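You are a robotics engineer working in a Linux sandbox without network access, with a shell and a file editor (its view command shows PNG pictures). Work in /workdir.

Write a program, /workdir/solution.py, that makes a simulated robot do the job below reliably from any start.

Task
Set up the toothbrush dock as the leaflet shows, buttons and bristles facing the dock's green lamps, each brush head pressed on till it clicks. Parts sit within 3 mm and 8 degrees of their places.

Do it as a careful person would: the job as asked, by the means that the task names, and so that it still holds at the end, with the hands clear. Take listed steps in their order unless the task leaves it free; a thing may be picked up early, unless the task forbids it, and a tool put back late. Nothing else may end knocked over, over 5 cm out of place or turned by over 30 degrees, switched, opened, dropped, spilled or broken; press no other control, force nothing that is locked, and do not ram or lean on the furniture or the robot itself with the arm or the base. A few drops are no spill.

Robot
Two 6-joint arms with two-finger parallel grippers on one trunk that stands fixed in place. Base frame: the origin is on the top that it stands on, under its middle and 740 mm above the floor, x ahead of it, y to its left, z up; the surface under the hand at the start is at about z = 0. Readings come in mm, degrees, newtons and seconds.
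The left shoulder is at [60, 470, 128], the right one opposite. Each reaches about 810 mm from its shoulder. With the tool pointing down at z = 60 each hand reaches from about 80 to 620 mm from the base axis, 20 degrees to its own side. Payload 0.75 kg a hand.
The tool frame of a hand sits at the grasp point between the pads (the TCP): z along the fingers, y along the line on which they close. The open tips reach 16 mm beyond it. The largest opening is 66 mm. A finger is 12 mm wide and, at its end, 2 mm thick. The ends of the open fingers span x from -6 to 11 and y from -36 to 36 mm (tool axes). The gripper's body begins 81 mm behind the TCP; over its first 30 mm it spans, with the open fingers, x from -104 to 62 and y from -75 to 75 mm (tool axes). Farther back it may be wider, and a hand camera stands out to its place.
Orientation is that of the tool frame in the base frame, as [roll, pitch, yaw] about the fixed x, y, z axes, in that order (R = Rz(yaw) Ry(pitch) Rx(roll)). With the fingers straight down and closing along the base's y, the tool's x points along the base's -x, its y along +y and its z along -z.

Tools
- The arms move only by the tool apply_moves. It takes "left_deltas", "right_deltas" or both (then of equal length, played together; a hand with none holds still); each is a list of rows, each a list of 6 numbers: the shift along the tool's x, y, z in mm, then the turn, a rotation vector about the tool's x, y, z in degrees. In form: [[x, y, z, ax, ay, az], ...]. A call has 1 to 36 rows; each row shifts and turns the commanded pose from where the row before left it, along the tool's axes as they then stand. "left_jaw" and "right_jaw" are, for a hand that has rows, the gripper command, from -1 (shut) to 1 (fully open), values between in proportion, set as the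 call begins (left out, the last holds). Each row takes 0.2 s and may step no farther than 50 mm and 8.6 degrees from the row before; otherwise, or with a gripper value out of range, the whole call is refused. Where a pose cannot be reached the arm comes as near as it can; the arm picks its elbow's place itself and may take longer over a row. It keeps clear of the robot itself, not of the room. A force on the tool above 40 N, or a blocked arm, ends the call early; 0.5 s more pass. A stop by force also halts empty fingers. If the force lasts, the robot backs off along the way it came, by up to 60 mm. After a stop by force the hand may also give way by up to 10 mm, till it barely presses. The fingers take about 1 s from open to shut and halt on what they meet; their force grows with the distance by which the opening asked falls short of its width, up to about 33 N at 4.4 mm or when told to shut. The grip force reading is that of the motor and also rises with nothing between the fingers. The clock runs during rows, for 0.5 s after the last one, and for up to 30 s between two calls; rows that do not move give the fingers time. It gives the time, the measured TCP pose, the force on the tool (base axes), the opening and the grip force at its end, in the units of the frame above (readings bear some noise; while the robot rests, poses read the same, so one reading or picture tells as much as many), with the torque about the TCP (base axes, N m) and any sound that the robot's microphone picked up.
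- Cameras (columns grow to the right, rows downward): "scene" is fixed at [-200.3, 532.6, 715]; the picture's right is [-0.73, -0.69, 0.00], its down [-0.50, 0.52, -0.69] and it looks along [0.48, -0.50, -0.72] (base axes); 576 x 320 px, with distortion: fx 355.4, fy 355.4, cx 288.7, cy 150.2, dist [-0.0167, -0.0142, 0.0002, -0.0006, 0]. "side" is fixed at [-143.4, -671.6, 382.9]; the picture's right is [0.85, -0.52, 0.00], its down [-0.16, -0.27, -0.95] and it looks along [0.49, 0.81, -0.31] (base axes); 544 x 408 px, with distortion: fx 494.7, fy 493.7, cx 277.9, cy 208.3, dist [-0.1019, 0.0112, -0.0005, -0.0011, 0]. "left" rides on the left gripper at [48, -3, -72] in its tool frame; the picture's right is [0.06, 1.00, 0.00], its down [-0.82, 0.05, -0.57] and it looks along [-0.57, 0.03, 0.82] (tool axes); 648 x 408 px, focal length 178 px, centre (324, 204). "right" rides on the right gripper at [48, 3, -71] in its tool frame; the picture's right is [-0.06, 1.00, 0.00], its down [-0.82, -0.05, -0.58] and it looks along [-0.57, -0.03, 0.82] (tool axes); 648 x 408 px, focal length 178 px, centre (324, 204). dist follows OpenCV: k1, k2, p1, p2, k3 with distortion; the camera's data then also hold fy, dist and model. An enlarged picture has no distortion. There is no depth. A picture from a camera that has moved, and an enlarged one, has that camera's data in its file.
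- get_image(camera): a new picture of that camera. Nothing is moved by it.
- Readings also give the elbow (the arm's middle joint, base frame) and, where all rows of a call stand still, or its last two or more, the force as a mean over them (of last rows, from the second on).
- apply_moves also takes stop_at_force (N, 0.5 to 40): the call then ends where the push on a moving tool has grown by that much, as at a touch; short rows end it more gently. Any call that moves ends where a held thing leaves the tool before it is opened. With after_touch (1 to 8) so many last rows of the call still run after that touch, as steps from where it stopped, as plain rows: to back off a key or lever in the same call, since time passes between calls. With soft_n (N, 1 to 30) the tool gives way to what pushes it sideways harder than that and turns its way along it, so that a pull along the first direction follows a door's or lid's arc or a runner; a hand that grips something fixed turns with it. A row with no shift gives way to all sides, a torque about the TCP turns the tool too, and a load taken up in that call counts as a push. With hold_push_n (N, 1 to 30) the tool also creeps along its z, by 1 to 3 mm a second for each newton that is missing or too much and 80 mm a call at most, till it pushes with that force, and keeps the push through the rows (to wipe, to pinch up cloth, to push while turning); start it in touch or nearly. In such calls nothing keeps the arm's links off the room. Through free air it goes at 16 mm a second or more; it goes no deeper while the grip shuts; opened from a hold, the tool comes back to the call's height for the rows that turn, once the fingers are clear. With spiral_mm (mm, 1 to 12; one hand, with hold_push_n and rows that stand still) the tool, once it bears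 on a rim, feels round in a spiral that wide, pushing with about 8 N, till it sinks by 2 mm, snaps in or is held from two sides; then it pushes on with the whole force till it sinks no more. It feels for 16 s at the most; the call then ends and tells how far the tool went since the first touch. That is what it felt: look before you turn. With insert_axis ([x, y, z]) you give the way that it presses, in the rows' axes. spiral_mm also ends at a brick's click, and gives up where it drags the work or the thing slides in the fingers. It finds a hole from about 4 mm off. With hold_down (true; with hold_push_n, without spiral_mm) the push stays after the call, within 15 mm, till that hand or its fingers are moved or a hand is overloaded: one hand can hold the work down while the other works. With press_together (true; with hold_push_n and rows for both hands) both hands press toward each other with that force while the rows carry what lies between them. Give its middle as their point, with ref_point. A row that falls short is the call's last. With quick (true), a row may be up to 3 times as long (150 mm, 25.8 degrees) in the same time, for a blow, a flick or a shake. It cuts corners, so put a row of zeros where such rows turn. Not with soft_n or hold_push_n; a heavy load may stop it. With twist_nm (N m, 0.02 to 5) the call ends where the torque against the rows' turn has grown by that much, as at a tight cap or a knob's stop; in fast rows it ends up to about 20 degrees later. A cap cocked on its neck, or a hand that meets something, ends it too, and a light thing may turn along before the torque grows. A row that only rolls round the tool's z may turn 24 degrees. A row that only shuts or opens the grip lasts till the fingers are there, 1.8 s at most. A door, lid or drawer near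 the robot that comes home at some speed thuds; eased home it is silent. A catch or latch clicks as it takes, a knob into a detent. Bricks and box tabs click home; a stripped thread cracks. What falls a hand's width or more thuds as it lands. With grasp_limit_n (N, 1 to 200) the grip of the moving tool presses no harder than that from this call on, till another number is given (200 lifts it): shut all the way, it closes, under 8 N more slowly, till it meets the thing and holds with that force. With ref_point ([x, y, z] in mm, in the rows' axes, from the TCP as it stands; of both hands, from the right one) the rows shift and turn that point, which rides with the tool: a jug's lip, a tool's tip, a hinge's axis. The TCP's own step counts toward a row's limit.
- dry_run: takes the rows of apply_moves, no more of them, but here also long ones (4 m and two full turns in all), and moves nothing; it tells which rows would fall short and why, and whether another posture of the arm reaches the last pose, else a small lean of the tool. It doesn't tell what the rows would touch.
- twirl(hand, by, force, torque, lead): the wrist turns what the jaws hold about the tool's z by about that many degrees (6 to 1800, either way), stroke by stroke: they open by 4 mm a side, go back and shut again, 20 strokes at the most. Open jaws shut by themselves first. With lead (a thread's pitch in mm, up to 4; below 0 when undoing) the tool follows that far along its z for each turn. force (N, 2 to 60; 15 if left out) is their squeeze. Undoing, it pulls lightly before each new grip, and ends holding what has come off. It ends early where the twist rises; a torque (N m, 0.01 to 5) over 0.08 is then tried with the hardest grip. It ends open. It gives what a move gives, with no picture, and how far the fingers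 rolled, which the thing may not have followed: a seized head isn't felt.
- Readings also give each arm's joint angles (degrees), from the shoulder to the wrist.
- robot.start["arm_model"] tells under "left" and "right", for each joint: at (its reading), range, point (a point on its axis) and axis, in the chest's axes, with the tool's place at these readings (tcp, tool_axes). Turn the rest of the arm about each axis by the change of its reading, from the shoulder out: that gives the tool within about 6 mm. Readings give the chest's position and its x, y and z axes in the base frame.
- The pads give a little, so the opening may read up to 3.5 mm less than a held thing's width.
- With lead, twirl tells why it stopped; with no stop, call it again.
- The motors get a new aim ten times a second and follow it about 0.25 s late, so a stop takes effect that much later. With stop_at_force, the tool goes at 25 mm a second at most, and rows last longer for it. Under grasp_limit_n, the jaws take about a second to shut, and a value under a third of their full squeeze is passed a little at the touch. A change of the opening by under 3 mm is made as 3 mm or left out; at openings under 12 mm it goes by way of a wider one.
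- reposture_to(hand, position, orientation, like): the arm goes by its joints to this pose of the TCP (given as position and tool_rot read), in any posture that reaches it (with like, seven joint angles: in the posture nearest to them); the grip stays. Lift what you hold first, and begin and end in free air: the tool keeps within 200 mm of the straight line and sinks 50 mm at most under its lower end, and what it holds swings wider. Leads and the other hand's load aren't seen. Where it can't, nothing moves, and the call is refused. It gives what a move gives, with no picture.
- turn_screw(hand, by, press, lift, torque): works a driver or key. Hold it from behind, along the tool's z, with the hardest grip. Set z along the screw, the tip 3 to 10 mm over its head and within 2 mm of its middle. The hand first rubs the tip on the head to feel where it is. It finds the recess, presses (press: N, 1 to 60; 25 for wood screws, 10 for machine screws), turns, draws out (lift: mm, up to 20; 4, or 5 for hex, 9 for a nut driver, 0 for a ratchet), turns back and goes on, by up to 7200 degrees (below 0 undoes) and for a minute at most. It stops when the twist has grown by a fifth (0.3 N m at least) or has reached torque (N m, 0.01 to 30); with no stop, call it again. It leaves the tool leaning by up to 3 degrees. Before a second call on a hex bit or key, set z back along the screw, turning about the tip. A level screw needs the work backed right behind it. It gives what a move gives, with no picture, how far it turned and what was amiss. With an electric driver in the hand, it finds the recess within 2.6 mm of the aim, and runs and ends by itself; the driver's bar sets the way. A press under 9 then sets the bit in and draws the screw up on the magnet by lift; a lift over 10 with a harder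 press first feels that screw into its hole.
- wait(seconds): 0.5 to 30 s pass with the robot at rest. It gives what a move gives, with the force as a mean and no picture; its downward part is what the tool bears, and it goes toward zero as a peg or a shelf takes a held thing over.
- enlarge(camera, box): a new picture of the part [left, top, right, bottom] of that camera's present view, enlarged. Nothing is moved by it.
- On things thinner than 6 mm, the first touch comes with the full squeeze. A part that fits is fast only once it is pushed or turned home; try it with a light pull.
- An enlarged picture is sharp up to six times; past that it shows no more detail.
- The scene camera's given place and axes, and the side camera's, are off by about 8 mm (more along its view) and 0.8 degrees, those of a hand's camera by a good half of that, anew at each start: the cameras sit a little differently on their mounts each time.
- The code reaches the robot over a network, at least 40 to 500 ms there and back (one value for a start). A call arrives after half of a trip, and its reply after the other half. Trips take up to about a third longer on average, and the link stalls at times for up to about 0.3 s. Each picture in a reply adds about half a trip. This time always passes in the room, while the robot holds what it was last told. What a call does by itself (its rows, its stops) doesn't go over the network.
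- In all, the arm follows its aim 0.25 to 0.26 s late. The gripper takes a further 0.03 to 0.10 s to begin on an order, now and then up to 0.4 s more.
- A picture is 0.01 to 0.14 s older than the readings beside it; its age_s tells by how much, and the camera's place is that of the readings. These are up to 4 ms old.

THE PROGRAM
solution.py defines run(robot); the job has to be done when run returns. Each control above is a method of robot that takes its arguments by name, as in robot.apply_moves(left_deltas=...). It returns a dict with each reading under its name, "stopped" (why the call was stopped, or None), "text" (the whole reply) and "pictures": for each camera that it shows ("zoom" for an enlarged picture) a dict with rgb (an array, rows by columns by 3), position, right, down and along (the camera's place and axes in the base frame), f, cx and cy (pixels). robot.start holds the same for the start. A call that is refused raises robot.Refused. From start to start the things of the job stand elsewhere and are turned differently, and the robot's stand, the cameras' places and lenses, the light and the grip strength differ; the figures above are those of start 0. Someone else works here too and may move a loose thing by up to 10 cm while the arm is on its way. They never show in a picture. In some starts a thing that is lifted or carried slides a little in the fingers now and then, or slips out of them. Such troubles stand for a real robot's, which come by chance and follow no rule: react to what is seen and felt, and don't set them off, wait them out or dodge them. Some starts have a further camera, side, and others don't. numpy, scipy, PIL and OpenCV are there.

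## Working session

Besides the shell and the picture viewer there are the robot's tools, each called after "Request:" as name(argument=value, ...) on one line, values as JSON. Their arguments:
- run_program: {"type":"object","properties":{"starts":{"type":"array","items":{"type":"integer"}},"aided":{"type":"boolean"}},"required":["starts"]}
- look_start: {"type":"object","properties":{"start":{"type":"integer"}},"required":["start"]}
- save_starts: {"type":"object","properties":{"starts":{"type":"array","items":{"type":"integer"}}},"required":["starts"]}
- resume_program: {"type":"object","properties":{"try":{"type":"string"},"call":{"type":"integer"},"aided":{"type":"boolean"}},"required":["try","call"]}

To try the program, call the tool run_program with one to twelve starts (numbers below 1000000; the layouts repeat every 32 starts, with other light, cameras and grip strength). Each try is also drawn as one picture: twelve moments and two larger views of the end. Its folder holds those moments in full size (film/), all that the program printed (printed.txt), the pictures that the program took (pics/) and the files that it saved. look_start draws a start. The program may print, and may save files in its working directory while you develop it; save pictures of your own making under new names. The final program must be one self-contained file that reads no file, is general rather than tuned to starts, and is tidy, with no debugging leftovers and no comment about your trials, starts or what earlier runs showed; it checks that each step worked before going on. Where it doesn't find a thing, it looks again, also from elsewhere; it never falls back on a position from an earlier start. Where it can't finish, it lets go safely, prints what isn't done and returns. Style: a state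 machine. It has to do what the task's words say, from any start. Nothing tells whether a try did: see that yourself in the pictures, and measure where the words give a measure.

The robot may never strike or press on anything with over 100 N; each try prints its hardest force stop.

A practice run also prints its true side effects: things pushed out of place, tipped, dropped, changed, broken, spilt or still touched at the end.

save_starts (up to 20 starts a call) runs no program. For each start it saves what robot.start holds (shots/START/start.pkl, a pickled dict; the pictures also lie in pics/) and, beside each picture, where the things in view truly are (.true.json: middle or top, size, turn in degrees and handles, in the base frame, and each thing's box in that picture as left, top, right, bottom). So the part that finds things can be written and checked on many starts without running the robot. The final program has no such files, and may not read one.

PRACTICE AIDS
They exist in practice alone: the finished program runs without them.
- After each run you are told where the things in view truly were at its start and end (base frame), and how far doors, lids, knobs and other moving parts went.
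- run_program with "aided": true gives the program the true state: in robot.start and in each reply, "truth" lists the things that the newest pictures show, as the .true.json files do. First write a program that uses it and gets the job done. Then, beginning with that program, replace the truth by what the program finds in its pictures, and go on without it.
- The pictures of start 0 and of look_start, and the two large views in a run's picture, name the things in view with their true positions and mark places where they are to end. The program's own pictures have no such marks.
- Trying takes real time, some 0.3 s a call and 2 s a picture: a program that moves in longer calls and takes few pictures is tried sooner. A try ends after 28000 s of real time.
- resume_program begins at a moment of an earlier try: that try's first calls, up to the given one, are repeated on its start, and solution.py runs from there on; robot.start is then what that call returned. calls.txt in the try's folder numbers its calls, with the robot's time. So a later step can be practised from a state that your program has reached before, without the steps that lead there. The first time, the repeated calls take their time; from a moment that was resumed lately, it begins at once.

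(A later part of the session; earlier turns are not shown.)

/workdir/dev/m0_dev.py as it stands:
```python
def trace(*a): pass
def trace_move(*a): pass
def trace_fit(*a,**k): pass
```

```bash
cd /workdir/dev; cat m7_eyes.py; cat dev_trace.py; cat build.py; cat lg.sh
```

```text
from m6_space import *  # BUILD-DROP
# ---------------------------------------------------------------- finding and measuring things

TABLE_COLOUR = np.array([82.4, 63.2, 50.7])   # as it looks where white is neutral
TABLE_AREA = ((-210, 660), (-500, 620))
CLEAR_ROWS = 150                              # the fingers hide what lies below this row of a hand's picture
PANEL = np.array([(x, -14.6, z) for x in (-3.5, 3.5) for z in (56, 66, 76, 86, 109)], float)
LAMPS = np.array([(k * POST_PITCH + x, -31, DOCK_TOP) for k in (-1, 0, 1) for x in (-4, 0, 4)], float)
LEAST_SHARE = {"dock": 0.6, "tray": 0.55, "holder": 0.45, "leaflet": 0.3, "handle": 0.5, "ring": 0.6, "head": 0.5}


def table_gain(pic):
    """The gain that gives the table its usual colour, or None if too little of it shows."""
    x, y = mesh(np.arange(-60, 560, 8), np.arange(-420, 460, 8))
    uv = pic.project(np.column_stack([x, y, 0 * x]))
    uv = uv[pic.holds(uv)].astype(int)
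    r, g, b = pic.raw[uv[:, 1], uv[:, 0]].T
    brown = (r > 1.12 * g) & (r > 1.3 * b) & (r > 30)
    return TABLE_COLOUR / np.median([r[brown], g[brown], b[brown]], 1) if brown.sum() > 150 else None


def silhouette(pic, corners):
    """The pixels covered by the hull of some points."""
    mask = np.zeros(pic.raw.shape[:2], np.uint8)
    local = carry(inv(pic.camera), corners)
    pairs = (local[:, None] + np.linspace(0, 1, 9)[:, None, None, None] * (local[None] - local[:, None])).reshape(-1, 3)
    ahead = local if local[:, 2].min() > 8 else pairs[pairs[:, 2] > 8]
    if len(ahead) > 2:
        uv = np.clip(pic.centre + pic.f * ahead[:, :2] / ahead[:, 2:], -5000, 5000)
        cv2.fillConvexPoly(mask, cv2.convexHull(uv.round().astype(np.int32)), 1)
    return mask > 0


def open_view(pic, things):
    """The pixels that show neither the fingers nor one of these things."""
    hidden = np.zeros(pic.raw.shape[:2], bool)
    if pic.arm:
        for side in (-1, 1):
            hidden |= silhouette(pic, carry(pic.arm.tool_at(pic.q), finger_hull(pic.opening, side)))
    for thing in things:
        hidden |= silhouette(pic, carry(thing.T, thing.shape.corners))
    return cv2.dilate(hidden.astype(np.uint8), np.ones((3, 3), np.uint8)) == 0


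class Evidence:
    """Where in some pictures the colour of a thing shows."""

    def __init__(self, pics, thing, known=(), cargo=()):
        self.thing, self.maps = thing, []
        for pic in pics:
            like, seen = cv2.blur(search_likeness(pic.rgb, thing.stuff), (2, 2)), open_view(pic, known)
            for stuff in {piece.stuff for piece in cargo}:
                seen &= search_likeness(pic.rgb, stuff) < np.maximum(like, 0.5)
            self.maps.append((pic, np.pad(like * seen, 1), np.pad(seen, 1)))

    def _sample(self, points):
        for pic, like, seen in self.maps:
            u, v = np.moveaxis(np.clip(pic.project(points) + 1.5, 0, pic.size + 1).astype(int), -1, 0)
            yield like[v, u], seen[v, u]

    def scores(self, poses):
        """Each picture's vote on each pose: up to 0.6 where colour fills the thing and ends with it, 0 where nothing shows."""
        inner = [(like - 0.4 * seen).mean(-1) for like, seen in self._sample(carry(poses, self.thing.inner))]
        outer = [like.mean(-1) for like, _ in self._sample(carry(poses, self.thing.outer))]
        return np.array(inner) - 0.6 * np.array(outer)

    def best(self, poses, count=3, apart=35.0):
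        """The likeliest of these poses, well apart from each other, with their scores."""
        found = []
        if len(poses):
            scores = np.concatenate([self.scores(poses[k:k + 4000]).sum(0) for k in range(0, len(poses), 4000)])
            middles = carry(poses, self.thing.middle[None])[:, 0]
            while len(found) < count and scores.max() > 0.08:
                k = scores.argmax()
                found.append((float(scores[k]), poses[k]))
                scores[np.linalg.norm(middles - middles[k], axis=1) < apart] = -1
        return found

    def spread_over(self, rest, area, step, yaws):
        """Poses all over an area, in one way of resting, where the thing's colour shows at all."""
        x, y = mesh(np.arange(*area[0], step), np.arange(*area[1], step))
        middle = carry(rest, self.thing.inner).mean(0)
        nearby = np.column_stack([x, y, 0 * x + middle[2]])[:, None] + around(0.3 * self.thing.size[1], [0], 4)
        shows = np.max([like.mean(-1) for like, _ in self._sample(nearby)], 0)
        rows = np.argsort(-shows)[:min((shows > 0.3).sum(), 60000 // len(yaws))]
        turns = pose(R=spin(2, np.asarray(yaws, float))) @ shifted(rest, middle * (-1, -1, 0))
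        return shifted(turns[None], np.column_stack([x, y, 0 * x])[rows, None]).reshape(-1, 4, 4)


def search_likeness(rgb, stuff):
    """Likeness in a picture whose brightness is known from the table."""
    top = rgb.max(-1)
    brightness = {WHITE: ramp(top, 105, 140), WOOD: ramp(top, 90, 115), SLATE: ramp(top, 45, 65) * ramp(top, 175, 145), BLACK: ramp(top, 80, 55)}
    return (likeness(rgb, stuff) * brightness.get(stuff, 1.0)).astype(np.float32)


def guesses(evidence, area=TABLE_AREA):
    """The likeliest poses of a thing, whether it is in its holder, stands on the table or has fallen over."""
    thing, all_round = evidence.thing, np.arange(0, 360, 10)
    if thing.kind == "leaflet":
        return evidence.best(evidence.spread_over(EYE, ((380, 800), (-400, 500)), 12, np.arange(-126, -52, 4)), apart=70)
    if thing.kind == "ring":
        return evidence.best(evidence.spread_over(EYE, area, 3, [0]))
    if thing.kind not in ("handle", "head"):
        return evidence.best(evidence.spread_over(EYE, area, 7, np.arange(0, 180, 6)))
    held = evidence.best(thing.holder.T @ np.array(thing.holder.slots)) if thing.holder.T is not None else []
    if held and held[0][0] > 0.25:
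        return held
    lying = pose((0, 0, thing.size[0] / 2), spin(0, -90.0))
    loose = np.concatenate([evidence.spread_over(EYE, area, 4, [0]), evidence.spread_over(lying, area, 6, all_round)])
    return sorted(held + evidence.best(loose, 4), key=lambda guess: -guess[0])


def loose_spread(T, across, yaw, up=0.5, lean=0.3):
    """Covariance, in a thing's axes, of a doubt that is given along and about the table's axes, at the thing's origin."""
    return moved_spread(pose(R=T[:3, :3].T), spread_of(across, across, up, lean, lean, yaw))


class Eyes:
    def __init__(self, robot, arms, things):
        self.robot, self.things = robot, things
        self.calibration = Calibration(arms)
        self.lens = {arm.side: Picture(robot.start["pictures"][arm.side]) for arm in arms}
        self.gain = {side: table_gain(lens) for side, lens in self.lens.items()}

    def known(self, but=None):
        return [thing for thing in self.things if thing.T is not None and thing is not but]

    def picture(self, arm, points=None, pad=6.0):
        """The whole view of a hand's camera, or the part of it that holds these points."""
        if points is None:
            data = self.robot.get_image(camera=arm.side)["pictures"][arm.side]
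        else:
            lens = self.lens[arm.side]
            lens.camera = arm.camera_at(arm.q)
            uv = np.clip(lens.project(points), 0, lens.size)
            size = lens.size * np.clip(((np.ptp(uv, axis=0) + 2 * pad) / lens.size).max(), 1 / 6, 1)
            corner = np.clip((uv.min(0) + uv.max(0) - size) / 2, 0, lens.size - size)
            data = self.robot.enlarge(camera=arm.side, box=[float(v) for v in (*corner, *(corner + size))])["pictures"]["zoom"]
        pic = Picture(data)
        pic.arm, pic.opening, pic.q = arm, arm.opening, ik(arm.side, pic.given @ inv(CAMERA_MOUNT[arm.side]))
        pic.camera = arm.camera_at(pic.q)
        gain = table_gain(pic) if points is None else None
        self.gain[arm.side] = self.gain[arm.side] if gain is None else gain
        if self.gain[arm.side] is not None:
            pic.rgb = pic.raw * self.gain[arm.side].astype(np.float32)
        if arm.load:
            arm.load.T = arm.tool_at(pic.q) @ arm.in_hand
        return pic

    def in_the_way(self, eye, thing, T):
        """The shapes and poses of things that may stand between an eye and this thing."""
        sight, found = carry(T, thing.middle) - eye, []
        for other in self.known(but=thing):
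            offset = carry(other.T, other.middle) - eye
            gap = np.linalg.norm(offset - sight * np.clip(offset @ sight / (sight @ sight), 0, 1))
            if gap < (np.linalg.norm(other.size) + np.linalg.norm(thing.size)) / 2:
                found.append((other.shape, other.T))
        return found

    def shows(self, arm, q, thing, focus=None):
        """How many points of a thing's outline the camera would see from a posture, past the fingers and their load."""
        lens, tool = self.lens[arm.side], arm.tool_at(q)
        lens.camera = arm.camera_at(q)
        others = [(shape, T) for shape, T in self.in_the_way(lens.camera[:3, 3], thing, thing.T) if shape is not arm.load.shape]
        uv = sight_lines(lens, thing.shape, thing.T, others + [(arm.load.shape, tool @ arm.in_hand), (finger_cover(arm.opening), tool)])[0]
        box = lens.project(carry(thing.T, thing.shape.corners if focus is None else focus))
        return int(((uv > box.min(0)) & (uv < box.max(0))).all(1).sum())

    def fit(self, pics, thing, T, cov, starts=(EYE,)):
        """The best fit of a thing's outline from one or more starting turns; None if it is poor."""
        pic = pics[0]
        others = self.in_the_way(pic.camera[:3, 3], thing, T) + [(finger_cover(pic.opening), pic.arm.tool_at(pic.q))]
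        fit = best_fit(pics, thing.shape, [(T @ start, moved_spread(pose(R=start[:3, :3].T), cov)) for start in starts], others)
        trace_fit(pics, thing, T, cov, others, fit, starts)  # DEV
        return fit if fit.share >= LEAST_SHARE[thing.kind] and fit.count >= 20 else None

    def measure(self, arm, thing, cov, focus=None):
        """Whether a thing is about where it was last seen; if so, it takes the place at which this camera sees it."""
        pic = self.picture(arm, carry(thing.T, thing.shape.corners if focus is None else focus), 10.0)
        cov = cov + self.calibration.doubt(arm, pic.q, thing.T, thing.mark, thing.last_view)
        fit = self.fit([pic], thing, thing.T, cov) or self.fit([pic], thing, thing.T, 5 * cov)
        if fit:
            thing.T, thing.mark, thing.last_view = fit.T, None, (arm, pic.q)
        return fit is not None

    def identify(self, arm, thing, T, cov, mark=None):
        """Fits a thing of which only the rough place is known, and finds out which way it faces."""
        cov = cov + self.calibration.doubt(arm, arm.q, T, mark)
        reach = 2.5 * np.sqrt(np.linalg.eigvalsh(cov[:3, :3]).max())
        pic = self.picture(arm, carry(T, box_corners(thing.size + reach, thing.middle)))
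        places = [EYE]
        if reach > 10 and thing.kind != "leaflet":
            places.append(inv(T) @ self._centred(pic, thing, T, reach))
            cov = cov * min(1.0, (25 / reach) ** 2) + loose_spread(T, 2, 2 * (thing.kind != "ring"), min(reach / 5, 8), min(reach / 25, 1.5))
        turns = pose(R=spin(2, np.arange(0.0, 360, {"head": 60, "handle": 180, "dock": 180}.get(thing.kind, 360))))
        fit = self.fit([pic], thing, T, cov + spread_of(0, 0, 0, 0, 0, 18 * (thing.kind == "head")), [place @ turn for place in places for turn in turns])
        if thing.kind == "handle":
            turn = fit and self._panel_turn(pic, fit.T)
            if turn is None:
                return fit, pic, False
            return self.fit([pic], thing, fit.T @ turn, spread_of(1.5, 1.5, 1.5, 0.5, 0.5, 6)), pic, True
        return fit, pic, thing.kind != "dock" or fit and likeness(pic.colours(pic.project(carry(fit.T, LAMPS))), LAMP).mean() > 0.25

    def _centred(self, pic, thing, T, reach):
        """The pose near T at which the thing's colour best fills its outline."""
        yaws = (-12, -8, -4, 0, 4, 8, 12) if thing.kind != "ring" and (thing.size[0] > 100 or lean_of(T) > 40) else [0]
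        x, y, yaw = mesh(*[np.linspace(-reach, reach, 21)] * 2, yaws)
        middle = carry(T, thing.middle)
        poses = shifted(turned_about(T, middle, spin(2, yaw)), np.column_stack([x, y, 0 * x]))
        scores = Evidence([pic], thing).scores(poses)[0]
        good = scores > scores.max() - 0.02
        return shifted(turned_about(T, middle, spin(2, yaw[good].mean())), (x[good].mean(), y[good].mean(), 0))

    @staticmethod
    def _panel_turn(pic, T):
        """The turn of a handle that puts its white panel where white shows; None if the panel is out of sight."""
        turns = pose(R=spin(2, np.arange(0.0, 360, 4)))
        points = carry(T @ turns, PANEL)
        facing = -((T @ turns)[:, :3, 1] * unit(pic.camera[:3, 3] - points.mean(1))).sum(1)
        rgb = pic.colours(pic.project(points))
        white = (ramp(saturation(rgb), 0.2, 0.1) * ramp(rgb.min(-1), 60, 100)).mean(1) * ramp(facing, 0.12, 0.3)
        white = gaussian_filter1d(white, 2, mode="wrap")
        return turns[white.argmax()] if white.max() > 0.4 else None

    def find_fingers(self, arm, pics):
        """Sets where the camera sits on the hand from pictures of the fingers."""
        place, cov, found = EYE, spread_of(4.5, 3, 4.8, 0.3, 0.3, 0.3), False
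        for pic in pics:
            pic.camera = CAMERA_MOUNT[arm.side]
            fit = fit_pose([pic], finger_shape(pic.opening), place, cov, rounds=6)
            trace("fingers", arm.side, six(fit.T), fit.share)  # DEV
            if fit.share > 0.6:
                place, cov, found = fit.T, np.linalg.inv(np.linalg.inv(cov) + fit.info / 4), True
        arm.eye = inv(place) @ CAMERA_MOUNT[arm.side]
        return found

    def viewpoints(self, space, thing, T, facing=None, fresh=False):
        """Joint angles from which an arm sees the whole thing, the best first."""
        arm, lens, dice = space.arm, self.lens[space.arm.side], np.random.default_rng(len(self.calibration.sightings))
        middle, count = carry(T, thing.middle), 5000
        places = np.column_stack([middle[:2] + dice.normal(size=(count, 2)) * 170, dice.uniform(max(space.floor + 45, 120), 350, count)])
        turns = tool_down(dice.uniform(-180, 180, count), dice.uniform(-28, 32, count)) @ spin(0, dice.uniform(-12, 12, count))
        q = arm.joints_for(pose(places, turns))
        q = q[joint_room(q) > 5]
        cameras = arm.camera_at(q)
        local = carry(inv(cameras), carry(T, thing.inner if thing.kind == "leaflet" else box_corners(thing.size + 20, thing.middle)))
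        uv = lens.centre + lens.f * local[..., :2] / np.maximum(local[..., 2:], 1)
        outside = ((uv < (60, 8)) | (uv > (lens.size[0] - 60, CLEAR_ROWS))).any(-1).mean(-1)
        sight = cameras[:, :3, 3] - middle
        slope = unit(sight)[:, 2]
        cost = 12 * outside + np.linalg.norm(sight, axis=1) / 130 + 4 * ramp(slope, 0.75, 0.35) + np.linalg.norm((q - arm.goal) * JOINT_COST, axis=1) / 130
        if facing is not None:
            cost -= 5 * np.minimum(unit(sight) @ facing, 0.6)
        earlier = [seen[1] for seen in self.calibration.sightings if seen[0] is arm]
        if fresh and earlier:
            cost -= np.linalg.norm((q[:, None] - np.array(earlier)) * (1, 1, 1, 1.5, 1.5, 0.5), axis=2).min(1) / 25
        rows = np.argsort(cost)[:120]
        rows = rows[(outside[rows] < 0.55) & (space.gaps(q[rows], arm.opening, load_balls(arm)).min(1) > 22)][:25] if len(rows) else rows
        points = carry(T, thing.inner) + 2 * UP
        for row in rows:
            eye = cameras[row, :3, 3]
            hidden = np.zeros(len(points), bool)
            for shape, place in self.in_the_way(eye, thing, T):
                hidden |= shape.cover.blocks(carry(inv(place), eye), carry(inv(place), points), 0.0)
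            cost[row] += 6 * hidden.mean()
        return q[rows[np.argsort(cost[rows])]]


def load_balls(arm):
    """Balls that fill what the hand holds, in the tool's frame."""
    if not arm.load:
        return np.zeros((0, 4))
    return np.column_stack([carry(arm.in_hand, arm.load.balls[:, :3]), arm.load.balls[:, 3]])


import pickle, time, os
np.set_printoptions(precision=2, suppress=True, linewidth=220)
_LOG = open('log.txt', 'w'); _T0 = time.time(); _N = {'fit': 0, 'call': 0, 't': 0, 'truth': {}}
def trace(*a):
    print(f"[{_N['call']} t{_N['t']:.0f}]", *[round(x, 2) if isinstance(x, float) else x for x in a], file=_LOG, flush=True)
def trace_move(arm, reply, rows):
    trace('   mv', arm.side[0], rows, arm.tool[:3, 3].round(), 'err', arm.goal - arm.q, 'F', arm.force.round(), 'w', arm.opening, reply['stopped'] or '',
          _extra(reply))
    if _extra(reply): trace('TEXT', _extra(reply))
def _extra(reply): return ' | '.join(l for l in reply['text'].splitlines() if not l.startswith(('t:', 'left_', 'right_', 'chest', 'left joints', 'right joints')))
def _true(t, T):
    c = carry(T, t.middle); tr = [x for x in _N.get('now') or [] if all(w in x['name'] for w in t.name.split()[:2])]
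    if not tr: return ''
    x = min(tr, key=lambda x: np.linalg.norm(x['centre'] - c))
    return f"true {np.round(x['centre'], 1).tolist()} {x['yaw']:.0f}" + ''.join(f' {k}={v}' for k, v in x.items() if k not in ('name', 'centre', 'yaw', 'box', 'size'))
def trace_fit(pics, thing, T, cov, others, fit, starts):
    _N['fit'] += 1; n = _N['fit']; pic = pics[0]
    trace(' fit', n, thing.name, pic.arm.side[0], f'share {fit.share:.2f} n {fit.count} miss {fit.miss:.2f} sur {fit.surprise:.1f} f {pic.f:.0f}', 'moved', six(inv(T) @ fit.T), _true(thing, fit.T))
    os.makedirs('fits', exist_ok=True)
    pickle.dump(dict(pics=[dict(png=cv2.imencode('.png', p.raw.astype(np.uint8))[1], gain=(p.rgb.sum((0, 1)) / p.raw.sum((0, 1))), f=p.f, centre=p.centre, camera=p.camera) for p in pics],
                     name=thing.name, T=T, cov=cov, fit=fit.T, share=fit.share, starts=np.array(starts), opening=pic.opening, tool=pic.arm.tool_at(pic.q),
                     others=[(t.name, t.T) for t in _N['job'].eyes.known(thing) if any(s is t.shape for s, _ in others)]), open(f'fits/{n}.pkl', 'wb'))
def trace_state(job, state):
    _N['job'] = job
    trace('STATE', state.name, job.step.part.name if job.step else '', f'real {time.time() - _T0:.0f} cpu {time.process_time():.0f}')
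    os.makedirs('st', exist_ok=True)
    if not os.path.exists(f"st/{_N['call']}.pkl"): _Out(open(f"st/{_N['call']}.pkl", 'wb'), job).dump((job, state, _N['call'], _N['truth']))
class _Out(pickle.Pickler):
    def __init__(s, f, job): super().__init__(f); s.job = job
    def persistent_id(s, o):
        if isinstance(o, type) and globals().get(o.__name__) is o and o.__module__ == __name__: return ('cls', o.__name__)
        if isinstance(o, _Spy): return ('robot',)
        if isinstance(o, Shape): return ('shape', [t.name for t in s.job.things if t.shape is o][0])
        if isinstance(o, np.ndarray) and o.size > 200000: return ('big',)
class _In(pickle.Unpickler):
    def __init__(s, f, robot):
        super().__init__(f); s.robot = robot
        L = [make_pole(), make_dock(), make_leaflet(), make_tray(), *make_holders()] + [make_handle(c) for c, _ in BRUSHES] + [make_ring(c) for _, c in BRUSHES] + [make_head(k) for k in (1, 2, 3)]
        s.shapes = {t.name: t.shape for t in L}
    def persistent_load(s, p):
        return globals()[p[1]] if p[0] == 'cls' else s.robot if p[0] == 'robot' else s.shapes[p[1]] if p[0] == 'shape' else None
def _resume(robot, path):
    job, state, _N['call'], _N['truth'] = _In(open(path, 'rb'), _Spy(robot)).load()
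    _N['fit'] = 1000; job.run(state)
def trace_trouble(e):
    import traceback
    trace('INTERRUPTED', e) if isinstance(e, Interrupted) else trace('BUG', traceback.format_exc())
def trace_plan(job):
    p = job.plan; T = job.step.part.T @ p.tool
    trace('PLAN', job.step.part.name, p.arm.side, f'cost {p.cost:.1f} lean {180 - lean_of(T):.0f}', 'q', p.arm.joints_for(T).round(), 'spot', None if p.spot is None else six(p.spot).round())
def trace_survey(job):
    for t in job.things[1:]:
        if t.T is None: trace('  survey', t.name, None); continue
        c = carry(t.T, t.middle); tr = [x for x in _N['truth'].values() if all(w in x['name'] for w in t.name.split()[:2])]
        tr = min(tr, key=lambda x: np.linalg.norm(x['centre'] - c)) if tr else None
        trace('  survey', t.name, t.T[:3, 3].round(1), round(yaw_of(t.T), 1), round(lean_of(t.T), 1), *(('off', (c - tr['centre'])[:2].round(1), round(wrap(yaw_of(t.T) - tr['yaw']), 1)) if tr else ()))
    for a in job.arms: trace('  errors', a.errors)
    for arm, q, seen, w, mark in job.eyes.calibration.sightings: trace('  resid', arm.side[0], mark, q.round(), six(inv(job.eyes.calibration.marks[mark]) @ arm.camera_at(q) @ seen))
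class _Spy:
    def __init__(s, robot): s._r = robot; s.start = robot.start; s.Refused = robot.Refused; s._see(robot.start)
    def _see(s, r):
        _N['t'] = r.get('t', _N['t']); _N['now'] = r.get('truth')
        for x in r.get('truth') or []: _N['truth'][x['name'] + (str(x['centre']) if 'head' in x['name'] else '')] = x
    def __getattr__(s, k):
        def call(**a):
            _N['call'] += 1; r = getattr(s._r, k)(**a); s._see(r); return r
        return call
import sys,re
final='final' in sys.argv; extra=[a for a in sys.argv[1:] if a.endswith('.py')]
mods=['m1_kin','m2_shape','m3_edge','m4_parts','m5_arm','m6_space','m7_eyes','m8_job']
top,body=[],[]
for m in mods:
    for l in open(f'/workdir/dev/{m}.py').read().rstrip().split('\n')+['','']:
        if l.endswith('# BUILD-DROP') or (final and l.endswith('# DEV')): continue
        if l.endswith('# BUILD-TOP'): top.append(l.replace('  # BUILD-TOP','')); continue
        body.append(l)
top=sorted(set(top),key=lambda l:('scipy' in l,'enum' not in l,l))
head=open('/workdir/dev/head.txt').read()
src=head+'\n'.join(top)+'\n\n'+'\n'.join(body).rstrip()+'\n'
if not final:
    src=src.replace('    Job(robot).run()','    Job(_Spy(robot)).run()')+'\n'+open('/workdir/dev/dev_trace.py').read()
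    for a in sys.argv[1:]:
        if '@' in a:
            import glob
            r,n=a.split('@'); src+=f"\ndef run(robot): _resume(robot, '{glob.glob('/workdir/runs/'+r+'*')[0]}/st/{n}.pkl')\n"
    for e in extra: src+='\n'+open('/workdir/dev/'+e).read()
else: src=src.replace(' as trouble:',':')
compile(src,'solution.py','exec'); open('/workdir/solution.py','w').write(src); print(len(src.splitlines()),'lines')
#!/bin/bash
# lg.sh RUN [from-call] [to-call] [mv]
f=$(ls -d /workdir/runs/$1*|head -1)/log.txt
awk -v a=${2:-0} -v b=${3:-99999} -v mv=${4:-0} '{n=substr($1,2)+0; if(n>=a&&n<=b&&(mv||$3!="mv"))print}' $f | sed 's/  */ /g; s/\[ /[/g; s/ \]/]/g' | cut -c1-${W:-170}
```

```bash
cd /workdir/dev; cat m5_arm.py m6_space.py
```

```text
from m4_parts import *  # BUILD-DROP
from m0_dev import *  # BUILD-DROP
# ---------------------------------------------------------------- arms and their calibration

PLAY = np.array([0.1, 0.75, 0.38, 0.28, 0.38, 0.16])        # degrees by which a moving joint trails its command
STIFFNESS = np.array([0.75, 4.6, 3.9, 0.7, 0.65, 0.2])      # N m per degree
CAMERA_MOUNT = {"left": step_of([47.4, -2.8, -72.35, -28.1, -26.45, 83.66]), "right": step_of([47.35, 2.9, -70.9, -26.87, -28.54, 90.22])}
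ARM_DOUBT = np.array([4, 4, 4, 0.5, 0.5, 0.5] + [2.2] * 6 + [0.01, 0.15, 0.15, 0.3, 0.3, 0.01] + [5, 5, 5, 0.4, 0.4, 0.4])
CAMERA_NOISE = spread_of(0.5, 0.5, 0.5, 0.12, 0.12, 0.12)
FULL_OPENING = 66.0


class Interrupted(Exception):
    """A move ended before its last row, or the thing in the hand is gone."""


class Arm:
    """An arm: where its fingers and camera truly are, and moves that allow for the play in its joints."""

    def __init__(self, robot, side):
        self.robot, self.side = robot, side
        self.eye = CAMERA_MOUNT[side]   # the camera, seen from the fingers
        self.set_errors(np.zeros(len(ARM_DOUBT)))
        self.load, self.in_hand, self.held_width = None, None, 0.0
        self.heard = ""
        self.take(robot.start)
        self.resync()

    def set_errors(self, errors):
        """Errors of the base's pose, the joints' zeros, their sag under weight, and the camera's mount."""
        self.errors = errors
        self.base = pose(SHOULDER[self.side]) @ step_of(errors[:6]) @ pose(-SHOULDER[self.side])
        self.wrist = CAMERA_MOUNT[self.side] @ step_of(errors[18:])

    def bent(self, q):
        return q + self.errors[6:12] + self.errors[12:18] * weight_torques(self.side, q)

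    def camera_at(self, q):
        return self.base @ fk(self.side, self.bent(q)) @ self.wrist

    def tool_at(self, q):
        return self.camera_at(q) @ inv(self.eye)

    def joints_for(self, T):
        q = ik(self.side, inv(self.base) @ T @ self.eye @ inv(self.wrist)) - self.errors[6:12]
        return q - self.errors[12:18] * weight_torques(self.side, q)

    def camera_rates(self, q):
        """How the camera's pose, in its own axes, changes with each of the errors."""
        camera = fk(self.side, self.bent(q)) @ self.wrist
        joints = adjoint(pose(R=camera[:3, :3].T)) @ jacobian(self.side, self.bent(q), camera[:3, 3])
        return np.hstack([adjoint(inv(camera) @ pose(SHOULDER[self.side])), joints, joints * weight_torques(self.side, q), np.eye(6)])

    @property
    def tool(self):
        return self.tool_at(self.q)

    @property
    def dropped(self):
        return self.load is not None and self.opening < self.held_width - max(1.5, 0.35 * self.held_width)

    def take(self, reply):
        turn = Rotation.from_euler("xyz", reply[self.side + "_tool_rot"], degrees=True)
        self.q = ik(self.side, pose(reply[self.side + "_position"], turn.as_matrix()))
        self.opening = float(reply[self.side + "_gripper_width"])
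        self.force = np.array(reply[self.side + "_force"], float)
        if self.load:
            self.load.T = self.tool @ self.in_hand
        self.heard += " ".join(line for line in reply["text"].lower().splitlines() if "sound" in line or "click" in line)

    def resync(self):
        """Takes the command to stand where the arm does."""
        self.command, self.goal, self.lead = self.q.copy(), self.q.copy(), np.zeros(6)

    def send(self, commands, opening=None, **options):
        """Plays a list of joint commands as rows."""
        rows = []
        for command in commands:
            whole = six(inv(fk(self.side, self.command)) @ fk(self.side, command))
            parts = 1 + int(max(np.linalg.norm(whole[:3]) / 45, np.linalg.norm(whole[3:]) / 8.2))
            poses = fk(self.side, np.linspace(self.command, command, parts + 1))
            rows += six(inv(poses[:-1]) @ poses[1:]).tolist()
            self.command = np.array(command)
        if opening is not None:
            options[self.side + "_jaw"] = float(np.clip(2 * opening / FULL_OPENING - 1, -1, 1))
        for first in range(0, len(rows), 36):
            reply = self.robot.apply_moves(**{self.side + "_deltas": rows[first:first + 36]}, **options)
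            self.take(reply)
            trace_move(self, reply, len(rows))  # DEV
            if reply["stopped"] or "out of reach" in reply["text"]:
                self.resync()
                raise Interrupted(reply["stopped"] or "a pose was out of reach")
            if self.dropped:
                self.goal = self.command - self.lead
                raise Interrupted("the fingers are empty")

    def follow(self, path, pace=30.0, push=0.0, **options):
        """Goes through a list of joint angles at so many mm a row, each joint led by its play."""
        commands = []
        for q in path:
            ends = fk(self.side, np.linspace(self.goal, q, 5))
            steps = six(inv(ends[:-1]) @ ends[1:])
            length = max(np.linalg.norm(steps[:, :3], axis=1).sum() / pace, np.linalg.norm(steps[:, 3:], axis=1).sum() / min(7.0, pace / 2))
            for point in np.linspace(self.goal, q, 2 + int(length))[1:]:
                self.lead = np.clip(self.lead + 10 * (point - self.goal), -PLAY, PLAY)
                self.goal = point
                commands.append(point + self.lead + push)
        self.send(commands + commands[-1:], **options)

    def learn_offset(self, gain):
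        """After a move through free air, what is left of the way shows where the command truly stands."""
        self.command = self.command - gain * np.clip(self.goal - self.q, -1.5, 1.5)

    def travel(self, path, pace=30.0, **options):
        self.follow(path, pace, **options)
        self.learn_offset(0.5)

    def straight_path(self, T, step=15.0):
        """Joint angles along the straight way from the last goal to a pose of the tool."""
        start = self.tool_at(self.goal)
        way = six(inv(start) @ T)
        count = 1 + int(max(np.linalg.norm(way[:3]) / step, np.linalg.norm(way[3:]) / 6))
        path = self.joints_for(np.array([start @ step_of(way * k / count) for k in range(1, count + 1)]))
        if joint_room(path).min() < -0.4:
            raise Interrupted("the way is out of reach")
        return path

    def slide(self, T, pace=15.0, **options):
        self.follow(self.straight_path(T, pace * 0.95), pace, **options)

    def settle(self, T, tolerance, point=(0, 0, 0), tries=4, rise=10.0):
        """Comes to rest at a pose from above, every joint leaning the way that it will go on; the miss counts at a point of the tool."""
        q, above = self.joints_for(np.array([T, shifted(T, rise * UP)]))
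        if joint_room(np.array([q, above])).min() < -0.4:
            raise Interrupted("the place is out of reach")
        way = np.where(q < above, -1, 1) * np.maximum(np.abs(q - above), 0.25)
        for attempt in range(tries):
            self.follow([q - way, q], 6.0)
            miss = np.r_[carry(self.tool, point) - carry(T, point), six(self.tool @ inv(T))[3:]]
            trace("settle", miss, self.goal - self.q)  # DEV
            if max(np.linalg.norm(miss[:2]), abs(miss[2]) / 3, np.linalg.norm(miss[3:])) < tolerance:
                return
            if attempt < tries - 1:
                self.learn_offset(0.7 if attempt == 0 else 0.45)

    def yielding(self, force, point):
        """How far the joints' commands must lie ahead for the tool to push with this force at a point."""
        return np.degrees(jacobian(self.side, self.q, point)[:3].T @ force) / 1000 / STIFFNESS

    def relax(self):
        """Brings the command back to where the arm stands, so that it stops pressing."""
        self.goal, self.lead = self.q.copy(), np.zeros(6)
        self.send(list(np.linspace(self.command, self.goal, 3)[1:]))

    def set_opening(self, opening, **options):
        self.send([self.command] * 5, opening, **options)


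class Calibration:
    """Fits the errors of both arms, and the places of the things that they saw, to all sightings at once."""

    def __init__(self, arms):
        self.arms, self.marks, self.sightings = arms, [], []
        self.cov = np.diag(np.tile(ARM_DOUBT ** 2, len(arms)))

    def _rates(self, arm, q, seen, mark):
        rates = np.zeros((6, len(self.arms) * len(ARM_DOUBT) + 3 * len(self.marks)))
        first = self.arms.index(arm) * len(ARM_DOUBT)
        rates[:, first:first + len(ARM_DOUBT)] = adjoint(inv(seen)) @ arm.camera_rates(q)
        if mark is not None:
            first = len(self.arms) * len(ARM_DOUBT) + 3 * mark
            rates[:, first:first + 3] = -np.eye(6)[:, [0, 1, 5]]
        return rates

    def doubt(self, arm, q, T, mark=None, last_view=None):
        """Covariance, in a thing's axes, of where it appears to this arm's camera, given its mark or its last view."""
        seen = inv(arm.camera_at(q)) @ T
        rates = self._rates(arm, q, seen, mark)
        if mark is None and last_view:
            rates -= self._rates(*last_view, inv(last_view[0].camera_at(last_view[1])) @ T, None)
        return rates @ self.cov @ rates.T + 2 * moved_spread(inv(seen), CAMERA_NOISE)

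    def add(self, arm, q, fit, mark=None):
        """Takes in the sighting of a thing that stands on the table, and returns the number of its mark."""
        seen = inv(arm.camera_at(q)) @ fit.T
        if mark is None:
            mark = len(self.marks)
            self.marks.append(upright(*fit.T[:2, 3], 0, yaw_of(fit.T)))
        info = fit.info / 1.5
        weight = info @ np.linalg.inv(np.eye(6) + moved_spread(inv(seen), CAMERA_NOISE) @ info)
        self.sightings.append((arm, q, seen, (weight + weight.T) / 2, mark))
        for _ in range(3):
            self._improve()
        return mark

    def _improve(self):
        errors = np.concatenate([arm.errors for arm in self.arms] + [np.zeros(3 * len(self.marks))])
        prior = np.concatenate([np.tile(ARM_DOUBT ** -2, len(self.arms)), np.full(3 * len(self.marks), 1e-6)])
        normal, pull = np.diag(prior), prior * errors
        for arm, q, seen, weight, mark in self.sightings:
            miss, rates = six(inv(self.marks[mark]) @ arm.camera_at(q) @ seen), self._rates(arm, q, seen, mark)
            normal += rates.T @ weight @ rates
            pull += rates.T @ weight @ miss
        self.cov = np.linalg.inv(normal)
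        errors -= self.cov @ pull
        for k, arm in enumerate(self.arms):
            arm.set_errors(errors[k * len(ARM_DOUBT):(k + 1) * len(ARM_DOUBT)])
        for k, (x, y, yaw) in enumerate(errors[len(self.arms) * len(ARM_DOUBT):].reshape(-1, 3)):
            self.marks[k] = self.marks[k] @ upright(x, y, 0, yaw)


from m5_arm import *  # BUILD-DROP
from scipy.sparse.csgraph import dijkstra  # BUILD-TOP
# ---------------------------------------------------------------- free space and ways through it

FINGER_LEVELS = (2.0, 10.0, 20.0, 32.0, 46.0, 62.0, 80.0)   # mm from the tips
TIP_BALLS = 12
HAND_BALLS = np.array([(x, y, -97, 16) for x in (-18, 18) for y in (-46, -16, 16, 46)]
                      + [(53, 0, -83, 16), (-78, 0, -123, 29), (-45, 0, -132, 20), (0, 0, -135, 34), (0, 0, -172, 36), (0, 0, -205, 40)], float)
JOINT_COST = np.array([1.0, 1.0, 0.8, 0.4, 0.4, 0.3])
FAR = 60.0


def hand_balls(opening):
    """Balls that fill the hand, in the tool's frame; those of the fingertips come first."""
    balls = []
    for up in FINGER_LEVELS:
        radius = min(0.9 + 0.175 * up, 12.5)
        for x in np.linspace(-1.4 - 0.36 * min(up, 66) + radius, 8.6 + 0.2 * min(up, 66) - radius, 3):
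            balls += [(x, s * (opening / 2 + 0.1 * up + radius), 16 - up, radius) for s in (-1, 1)]
    return np.vstack([balls, HAND_BALLS])


def link_points(arm, q):
    """Shoulder, elbow and wrist."""
    return carry(arm.base, chain(arm.side, arm.bent(q))[1][..., 1:4, :])


class Space:
    """The room that one arm has among the things and the other arm."""

    def __init__(self, arm, other, placed, floor=0.0):
        self.arm, self.floor = arm, floor
        self.boxes = [(inv(T @ place), half) for thing, T in placed for place, half in thing.boxes]
        self.rods = [(*carry(T, [a, b]), r) for thing, T in placed for a, b, r in thing.rods]
        if other:
            shoulder, elbow, wrist = link_points(other, other.goal)
            hand = carry(other.tool_at(other.goal), (0, 0, -50))
            self.rods += [(shoulder * (1, 1, 0), shoulder, 100), (shoulder, elbow, 75), (elbow, wrist, 70), (wrist, hand, 115)]
        foot = SHOULDER[arm.side] * (1, 1, 0)
        self.own_base = ((foot, foot + 45 * UP, 112), (foot, SHOULDER[arm.side], 65))

    def gaps(self, q, opening, load=np.zeros((0, 4)), tips_may_touch=False):
        """For each set of joint angles, the gap to the table and to each obstacle."""
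        balls = np.vstack([hand_balls(opening), load])
        shoulder, elbow, wrist = np.moveaxis(link_points(self.arm, q), -2, 0)
        links = [elbow + k * (wrist - elbow) for k in (0, 0.2, 0.4, 0.6, 0.8)] + [shoulder + k * (elbow - shoulder) for k in (0.5, 0.75)]
        points = np.concatenate([carry(self.arm.tool_at(q), balls[:, :3]), np.stack(links, 1)], 1)
        radii = np.concatenate([balls[:, 3], (52, 45, 40, 40, 40, 45, 48)])
        heights = (points[..., 2] - radii)[:, TIP_BALLS if tips_may_touch else 0:-2]
        gaps = [heights.min(1) - self.floor] + [self._to_rod(points[:, :-7], radii[:-7], *rod) for rod in self.own_base]
        return np.minimum(np.column_stack(gaps + self._to_obstacles(points, radii)), FAR)

    def room_for(self, points, radii):
        """The least gap between each set of balls and the obstacles."""
        return np.min(self._to_obstacles(points, radii), 0)

    def _to_obstacles(self, points, radii):
        gaps = []
        low, high = points.min((0, 1)) - FAR - 50, points.max((0, 1)) + FAR + 50
        for back, half in self.boxes:
            local = np.abs(carry(back, points)) - half
            gaps.append((np.sqrt(np.square(np.maximum(local, 0)).sum(-1)) - radii).min(1))
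        for a, b, r in self.rods:
            near = (np.minimum(a, b) - r < high).all() and (np.maximum(a, b) + r > low).all()
            gaps.append(self._to_rod(points, radii, a, b, r) if near else np.full(len(points), FAR))
        return gaps

    @staticmethod
    def _to_rod(points, radii, a, b, r):
        d = points - a
        along = d @ (b - a)
        share = np.clip(along / ((b - a) @ (b - a)), 0, 1)
        square = np.einsum("ijk,ijk->ij", d, d) - 2 * share * along + share ** 2 * ((b - a) @ (b - a))
        return (np.sqrt(np.maximum(square, 0)) - r - radii).min(1)

    def route(self, start, end, opening, load=np.zeros((0, 4))):
        """A list of joint angles that leads from start to end, as wide of everything as it can, or None."""
        nodes = np.vstack([start, end, self._by_ways(start, end)])
        room = self.gaps(nodes, opening, load)
        for margin in (30.0, 18.0, 10.0):
            keep = room.min(1) >= margin
            keep[:2] = True
            path = self._search(nodes[keep], room[:2], margin, opening, load)
            if path is not None:
                return path
        return None

    def _by_ways(self, start, end):
        shares, rises, outwards = mesh((0, 0.2, 0.5, 0.8, 1), (25, 70, 130, 200), (-130, -60, 0, 70))
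        tools = self.arm.tool_at(start + shares[:, None] * (end - start))
        radial = unit((tools[:, :3, 3] - SHOULDER[self.arm.side]) * (1, 1, 0))
        regular = self.arm.joints_for(shifted(tools, rises[:, None] * UP + outwards[:, None] * radial))
        dice = np.random.default_rng(0)
        mixed = start + dice.random((90, 6)) * (end - start) + dice.normal(size=(90, 6)) * (10, 14, 18, 6, 12, 20) - (0, 12, 8, 0, 0, 0)
        nodes = np.vstack([regular, mixed])
        nodes = nodes[joint_room(nodes) > 0.5]
        leans = self.arm.tool_at(np.vstack([start, end, nodes]))[:, 2, 2]
        return nodes[leans[2:] < max(leans[0], leans[1], -0.85) + 0.05]

    def _search(self, nodes, end_room, margin, opening, load):
        cost = np.linalg.norm((nodes[:, None] - nodes[None]) * JOINT_COST, axis=2) + 6.0
        checked = set()
        for _ in range(70):
            total, before = dijkstra(cost, indices=0, return_predecessors=True)
            if not np.isfinite(total[1]):
                return None
            order = [1]
            while order[0] != 0:
                order.insert(0, before[order[0]])
            for a, b in zip(order, order[1:]):
                if (a, b) not in checked:
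                    sweep = np.abs(nodes[b] - nodes[a]) @ (8, 8, 7, 4, 5, 2)
                    shares = np.linspace(0, 1, 3 + int(sweep / 22))
                    needed = margin
                    for node, gone in ((a, shares), (b, 1 - shares)):
                        if node < 2:
                            needed = np.minimum(needed, end_room[node] - 2.5 + 0.06 * sweep * gone[:, None])
                    if (self.gaps(nodes[a] + shares[:, None] * (nodes[b] - nodes[a]), opening, load) < needed).any():
                        cost[a, b] = cost[b, a] = 0
                        break
                    checked.add((a, b))
            else:
                return list(nodes[order[1:]])
        return None


def posture_cost(q):
    """Dislike of joint limits and of a stretched arm; infinite out of reach."""
    room = joint_room(q)
    cost = 3 * ramp(room, 7, 0) ** 2 + 3 * ramp(np.nan_to_num(q[..., 2]), 45, 14) ** 2
    return np.where(room > 0.6, cost, np.inf)


# ---------------------------------------------------------------- grasps

PAD = np.array([3.6, 0.0, 12.0])   # middle of the pads' ends, in the tool's frame
TILTS = (0, -10, 10, -20, 20, -28, 28, -35, 35, -41, 41, 47)


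class Grasps:
    """Ways to hold a thing: tool poses in its frame, the widths held, the openings to come with, and their drawbacks."""

    def __init__(self, R, points, width, opening, cost):
        self.tools = pose(points - R @ PAD, R)
        self.width, self.opening, self.cost = (np.broadcast_to(v, len(R)).astype(float) for v in (width, opening, cost))

    def __add__(self, other):
        for name in ("tools", "width", "opening", "cost"):
            setattr(self, name, np.concatenate([getattr(self, name), getattr(other, name)]))
        return self


def pads_above(clear, tilt):
    """Height of the pads when the lowest corner of the fingertips is just clear of a level."""
    return clear + (16 - PAD[2]) * np.cos(np.radians(tilt)) + 5 * np.abs(np.sin(np.radians(tilt)))


def grasps_of(thing, T):
    """All grasps worth trying on a thing that lies or stands like this."""
    if thing.kind == "tray":
        return tray_grasps()
    if thing.kind != "ring" and lean_of(T) > 40:
        return lying_grasps(thing, T)
    heading, tilt = mesh(np.arange(-180, 180, 10), TILTS)
    R, off_front = tool_down(heading, tilt), np.abs(wrap(heading + 90))
    if thing.kind == "ring":
        return Grasps(R, np.outer(pads_above(1.8, tilt), UP), 23.0, 40.0, 0.0)
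    if thing.kind == "head":
        return Grasps(R, np.outer(pads_above(6.0, tilt), UP), 15.0, 36.0, 0.6 * np.abs(np.cos(np.radians(off_front))))
    over_button = np.abs(off_front - 90) < 49
    return Grasps(R, np.outer(pads_above(106.0, tilt), UP), 26.5, 44.0, np.where(over_button, np.inf, 3.0 * (off_front > 90) + np.abs(np.sin(np.radians(off_front)))))


def lying_grasps(thing, T):
    """Grasps from above on a handle or head that has fallen over, leaning so that it can be stood up again."""
    height, width = (120.0, 26.0) if thing.kind == "handle" else (20.0, 14.5)
    up = T[2, :3]
    turn, tilt = mesh((0, 180), (42, 47, 52, 60, 70))
    R = tool_down(np.degrees(np.arctan2(-up[1], -up[0])) + turn, np.where(turn == 0, tilt, -tilt))
    return Grasps(R, height * UP + 0.06 * width * R[:, :, 2] * (1, 1, 0), width, width + 20, 0.0)


def tray_grasps():
    x, heading, tilt = mesh((0, -20, 20, -45, 45, -70, 70), (0, 180), TILTS)
    grasps = Grasps(tool_down(heading, tilt), np.column_stack([x, 0 * x, pads_above(3.5, tilt)]), 56.0, FULL_OPENING, (x / 22) ** 2)
    x, y, heading, tilt = mesh((0, -35, 35, -70, 70), (-26.8, 26.8), (0, 180), TILTS)
    grasps += Grasps(tool_down(heading, tilt), np.column_stack([x, y, pads_above(4.5, tilt)]), 2.5, 20.0, 25 + (x / 22) ** 2)
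    x, heading, tilt = mesh((-84.8, 84.8), (-90, 90), TILTS)
    return grasps + Grasps(tool_down(heading, tilt), np.column_stack([x, 0 * x, pads_above(4.5, tilt)]), 2.5, 20.0, 45.0)


# ---------------------------------------------------------------- choosing arm, grasp and, where needed, a place to put a part down on the way

RISE_OVER = {"tray": 45.0, "handle": 88.0, "ring": 48.0, "head": 88.0}   # lift that clears a part, or takes it clear of its seat
RELAY_COST = 9.0


def likenesses_of(thing):
    """The turns about its axis that leave a thing as it was."""
    return pose(R=spin(2, np.arange(0.0, 360.0, {"ring": 10, "tray": 180}.get(thing.kind, 360))))


def reach_cost(arm, tools, rise):
    lean = np.degrees(np.arccos(np.clip(-tools[..., 2, 2], -1, 1)))
    return posture_cost(arm.joints_for(tools)) + 0.3 * posture_cost(arm.joints_for(shifted(tools, rise * UP))) + (lean / 15) ** 2


def hand_cost(space, tools, openings, rise):
    """Cost of having the open hand at each of these poses; infinite where it doesn't fit or reach."""
    cost = reach_cost(space.arm, tools, rise)
    for opening in np.unique(openings):
        rows = np.flatnonzero((openings == opening) & np.isfinite(cost))
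        if len(rows):
            gaps = space.gaps(space.arm.joints_for(tools[rows]), opening, tips_may_touch=True)
            cost[rows] += np.where(gaps.min(1) < 1.5, np.inf, (6 * ramp(gaps, 18, 0) ** 3).sum(1))
    return cost


class Plan:
    """One move of a part by one arm: to its seat, or else to a spot on the table."""

    def __init__(self, cost, arm, grasps, k, spot=None):
        self.cost, self.arm, self.spot = cost, arm, spot
        self.tool, self.width, self.opening = grasps.tools[k], grasps.width[k], grasps.opening[k]


class Planner:
    def __init__(self, arms, others, part, seat):
        self.arms, self.others, self.part, self.seat = arms, others, part, seat
        self.rise = RISE_OVER[part.kind]

    def space(self, arm, T):
        return Space(arm, None, self.others + [(self.part, T)])

    def costs_at(self, arm, T, grasps, rows=slice(None)):
        return hand_cost(self.space(arm, T), T @ grasps.tools[rows], grasps.opening[rows], self.rise)

    def seat_costs(self, arm, grasps):
        """For each grasp, the cost at the seat, with the part turned in the best of the ways that look alike."""
        cost = self.costs_at(arm, self.seat, grasps) + grasps.cost
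        if self.part.kind in ("ring", "tray"):
            twins = likenesses_of(self.part)[:, None] @ grasps.tools
            order = {key.tobytes(): k for k, key in enumerate(grasps.tools.round(3) + 0.0)}
            cost = np.min([cost[[order[key.tobytes()] for key in twin.round(3) + 0.0]] for twin in twins], 0)
        return cost

    def best(self, barred=()):
        """The cheapest plan, or None; barred lists (arm, tool pose in the part's frame) that did not work."""
        grasps, picks, plans = grasps_of(self.part, self.part.T), {}, []
        for arm in self.arms:
            picks[arm] = self.costs_at(arm, self.part.T, grasps) + 0.3 * grasps.cost
            for tool in [tool for who, tool in barred if who is arm]:
                picks[arm] += 12.0 * (np.abs(grasps.tools - tool)[:, :3, :3].max((1, 2)) < 0.3)
            if np.isfinite(picks[arm]).any():
                total = picks[arm] + self.seat_costs(arm, grasps)
                plans.append(Plan(total.min(), arm, grasps, total.argmin()))
        least = min(cost.min() for cost in picks.values())
        if plans and min(plan.cost for plan in plans) > least + RELAY_COST:
            plans += self.relays(grasps, picks)
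        return min((plan for plan in plans if np.isfinite(plan.cost)), key=lambda plan: plan.cost, default=None)

    def free_spots(self):
        """Poses on the table where the part can stand clear of everything, and how crowded they are."""
        x, y, yaw = mesh(np.arange(100, 470, 35), np.arange(-385, 390, 35), np.arange(0, 360, 360 if self.part.kind == "ring" else 30))
        spots = pose(np.column_stack([x, y, 0 * x]), spin(2, yaw))
        room = Space(self.arms[0], None, self.others).room_for(carry(spots, self.part.balls[:, :3]), self.part.balls[:, 3])
        return spots[room > 18], 3 * ramp(room[room > 18], FAR, 18) ** 2

    def spot_for(self, arm, opening):
        """The best spot for the part as the arm now holds it, or None."""
        spots, crowding = self.free_spots()
        tools = spots @ inv(arm.in_hand)
        hope = reach_cost(arm, tools, self.rise) + crowding + np.linalg.norm(spots[:, :3, 3] - self.part.T[:3, 3], axis=1) / 100
        rows = np.argsort(hope)[:25]
        cost = [hope[k] + hand_cost(self.space(arm, spots[k]), tools[k, None], np.array([opening]), self.rise)[0] for k in rows]
        return spots[rows[np.argmin(cost)]] if np.isfinite(cost).any() else None

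    def relays(self, grasps, picks):
        spots, crowding = self.free_spots()
        later = grasps_of(self.part, EYE)
        legs = [[self._leg(arm, grasps, picks[arm], spots) for arm in self.arms],
                [self._leg(arm, later, self.seat_costs(arm, later), spots) for arm in self.arms]]
        hope = crowding + sum(np.min([leg[-1] for leg in pair], 0) for pair in legs)
        plans, tried = [], []
        for s in np.argsort(hope):
            if not np.isfinite(hope[s]) or len(tried) > 40 or any(plan.cost < hope[s] + RELAY_COST + 1.5 for plan in plans):
                break
            if sum(np.array_equal(spots[s, :3, 3], place) for place in tried) >= 3:
                continue
            tried.append(spots[s, :3, 3])
            first, second = ([(cost + self.costs_at(arm, spots[s], held, rows), arm, rows) for arm, held, rows, cost, _ in pair if len(rows)] for pair in legs)
            total, arm, rows = min(first, key=lambda leg: leg[0].min())
            plans.append(Plan(total.min() + min(leg[0].min() for leg in second) + crowding[s] + RELAY_COST, arm, grasps, rows[total.argmin()], spots[s]))
        return plans

    def _leg(self, arm, grasps, cost, spots):
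        """The most promising grasps for one leg of a relay, and the least that the leg may cost at each spot."""
        rows = np.argsort(cost)[:48:2]
        rows = rows[np.isfinite(cost[rows])]
        hope = (reach_cost(arm, spots[:, None] @ grasps.tools[rows], self.rise) + cost[rows]).min(1) if len(rows) else np.full(len(spots), np.inf)
        return arm, grasps, rows, cost[rows], hope
```

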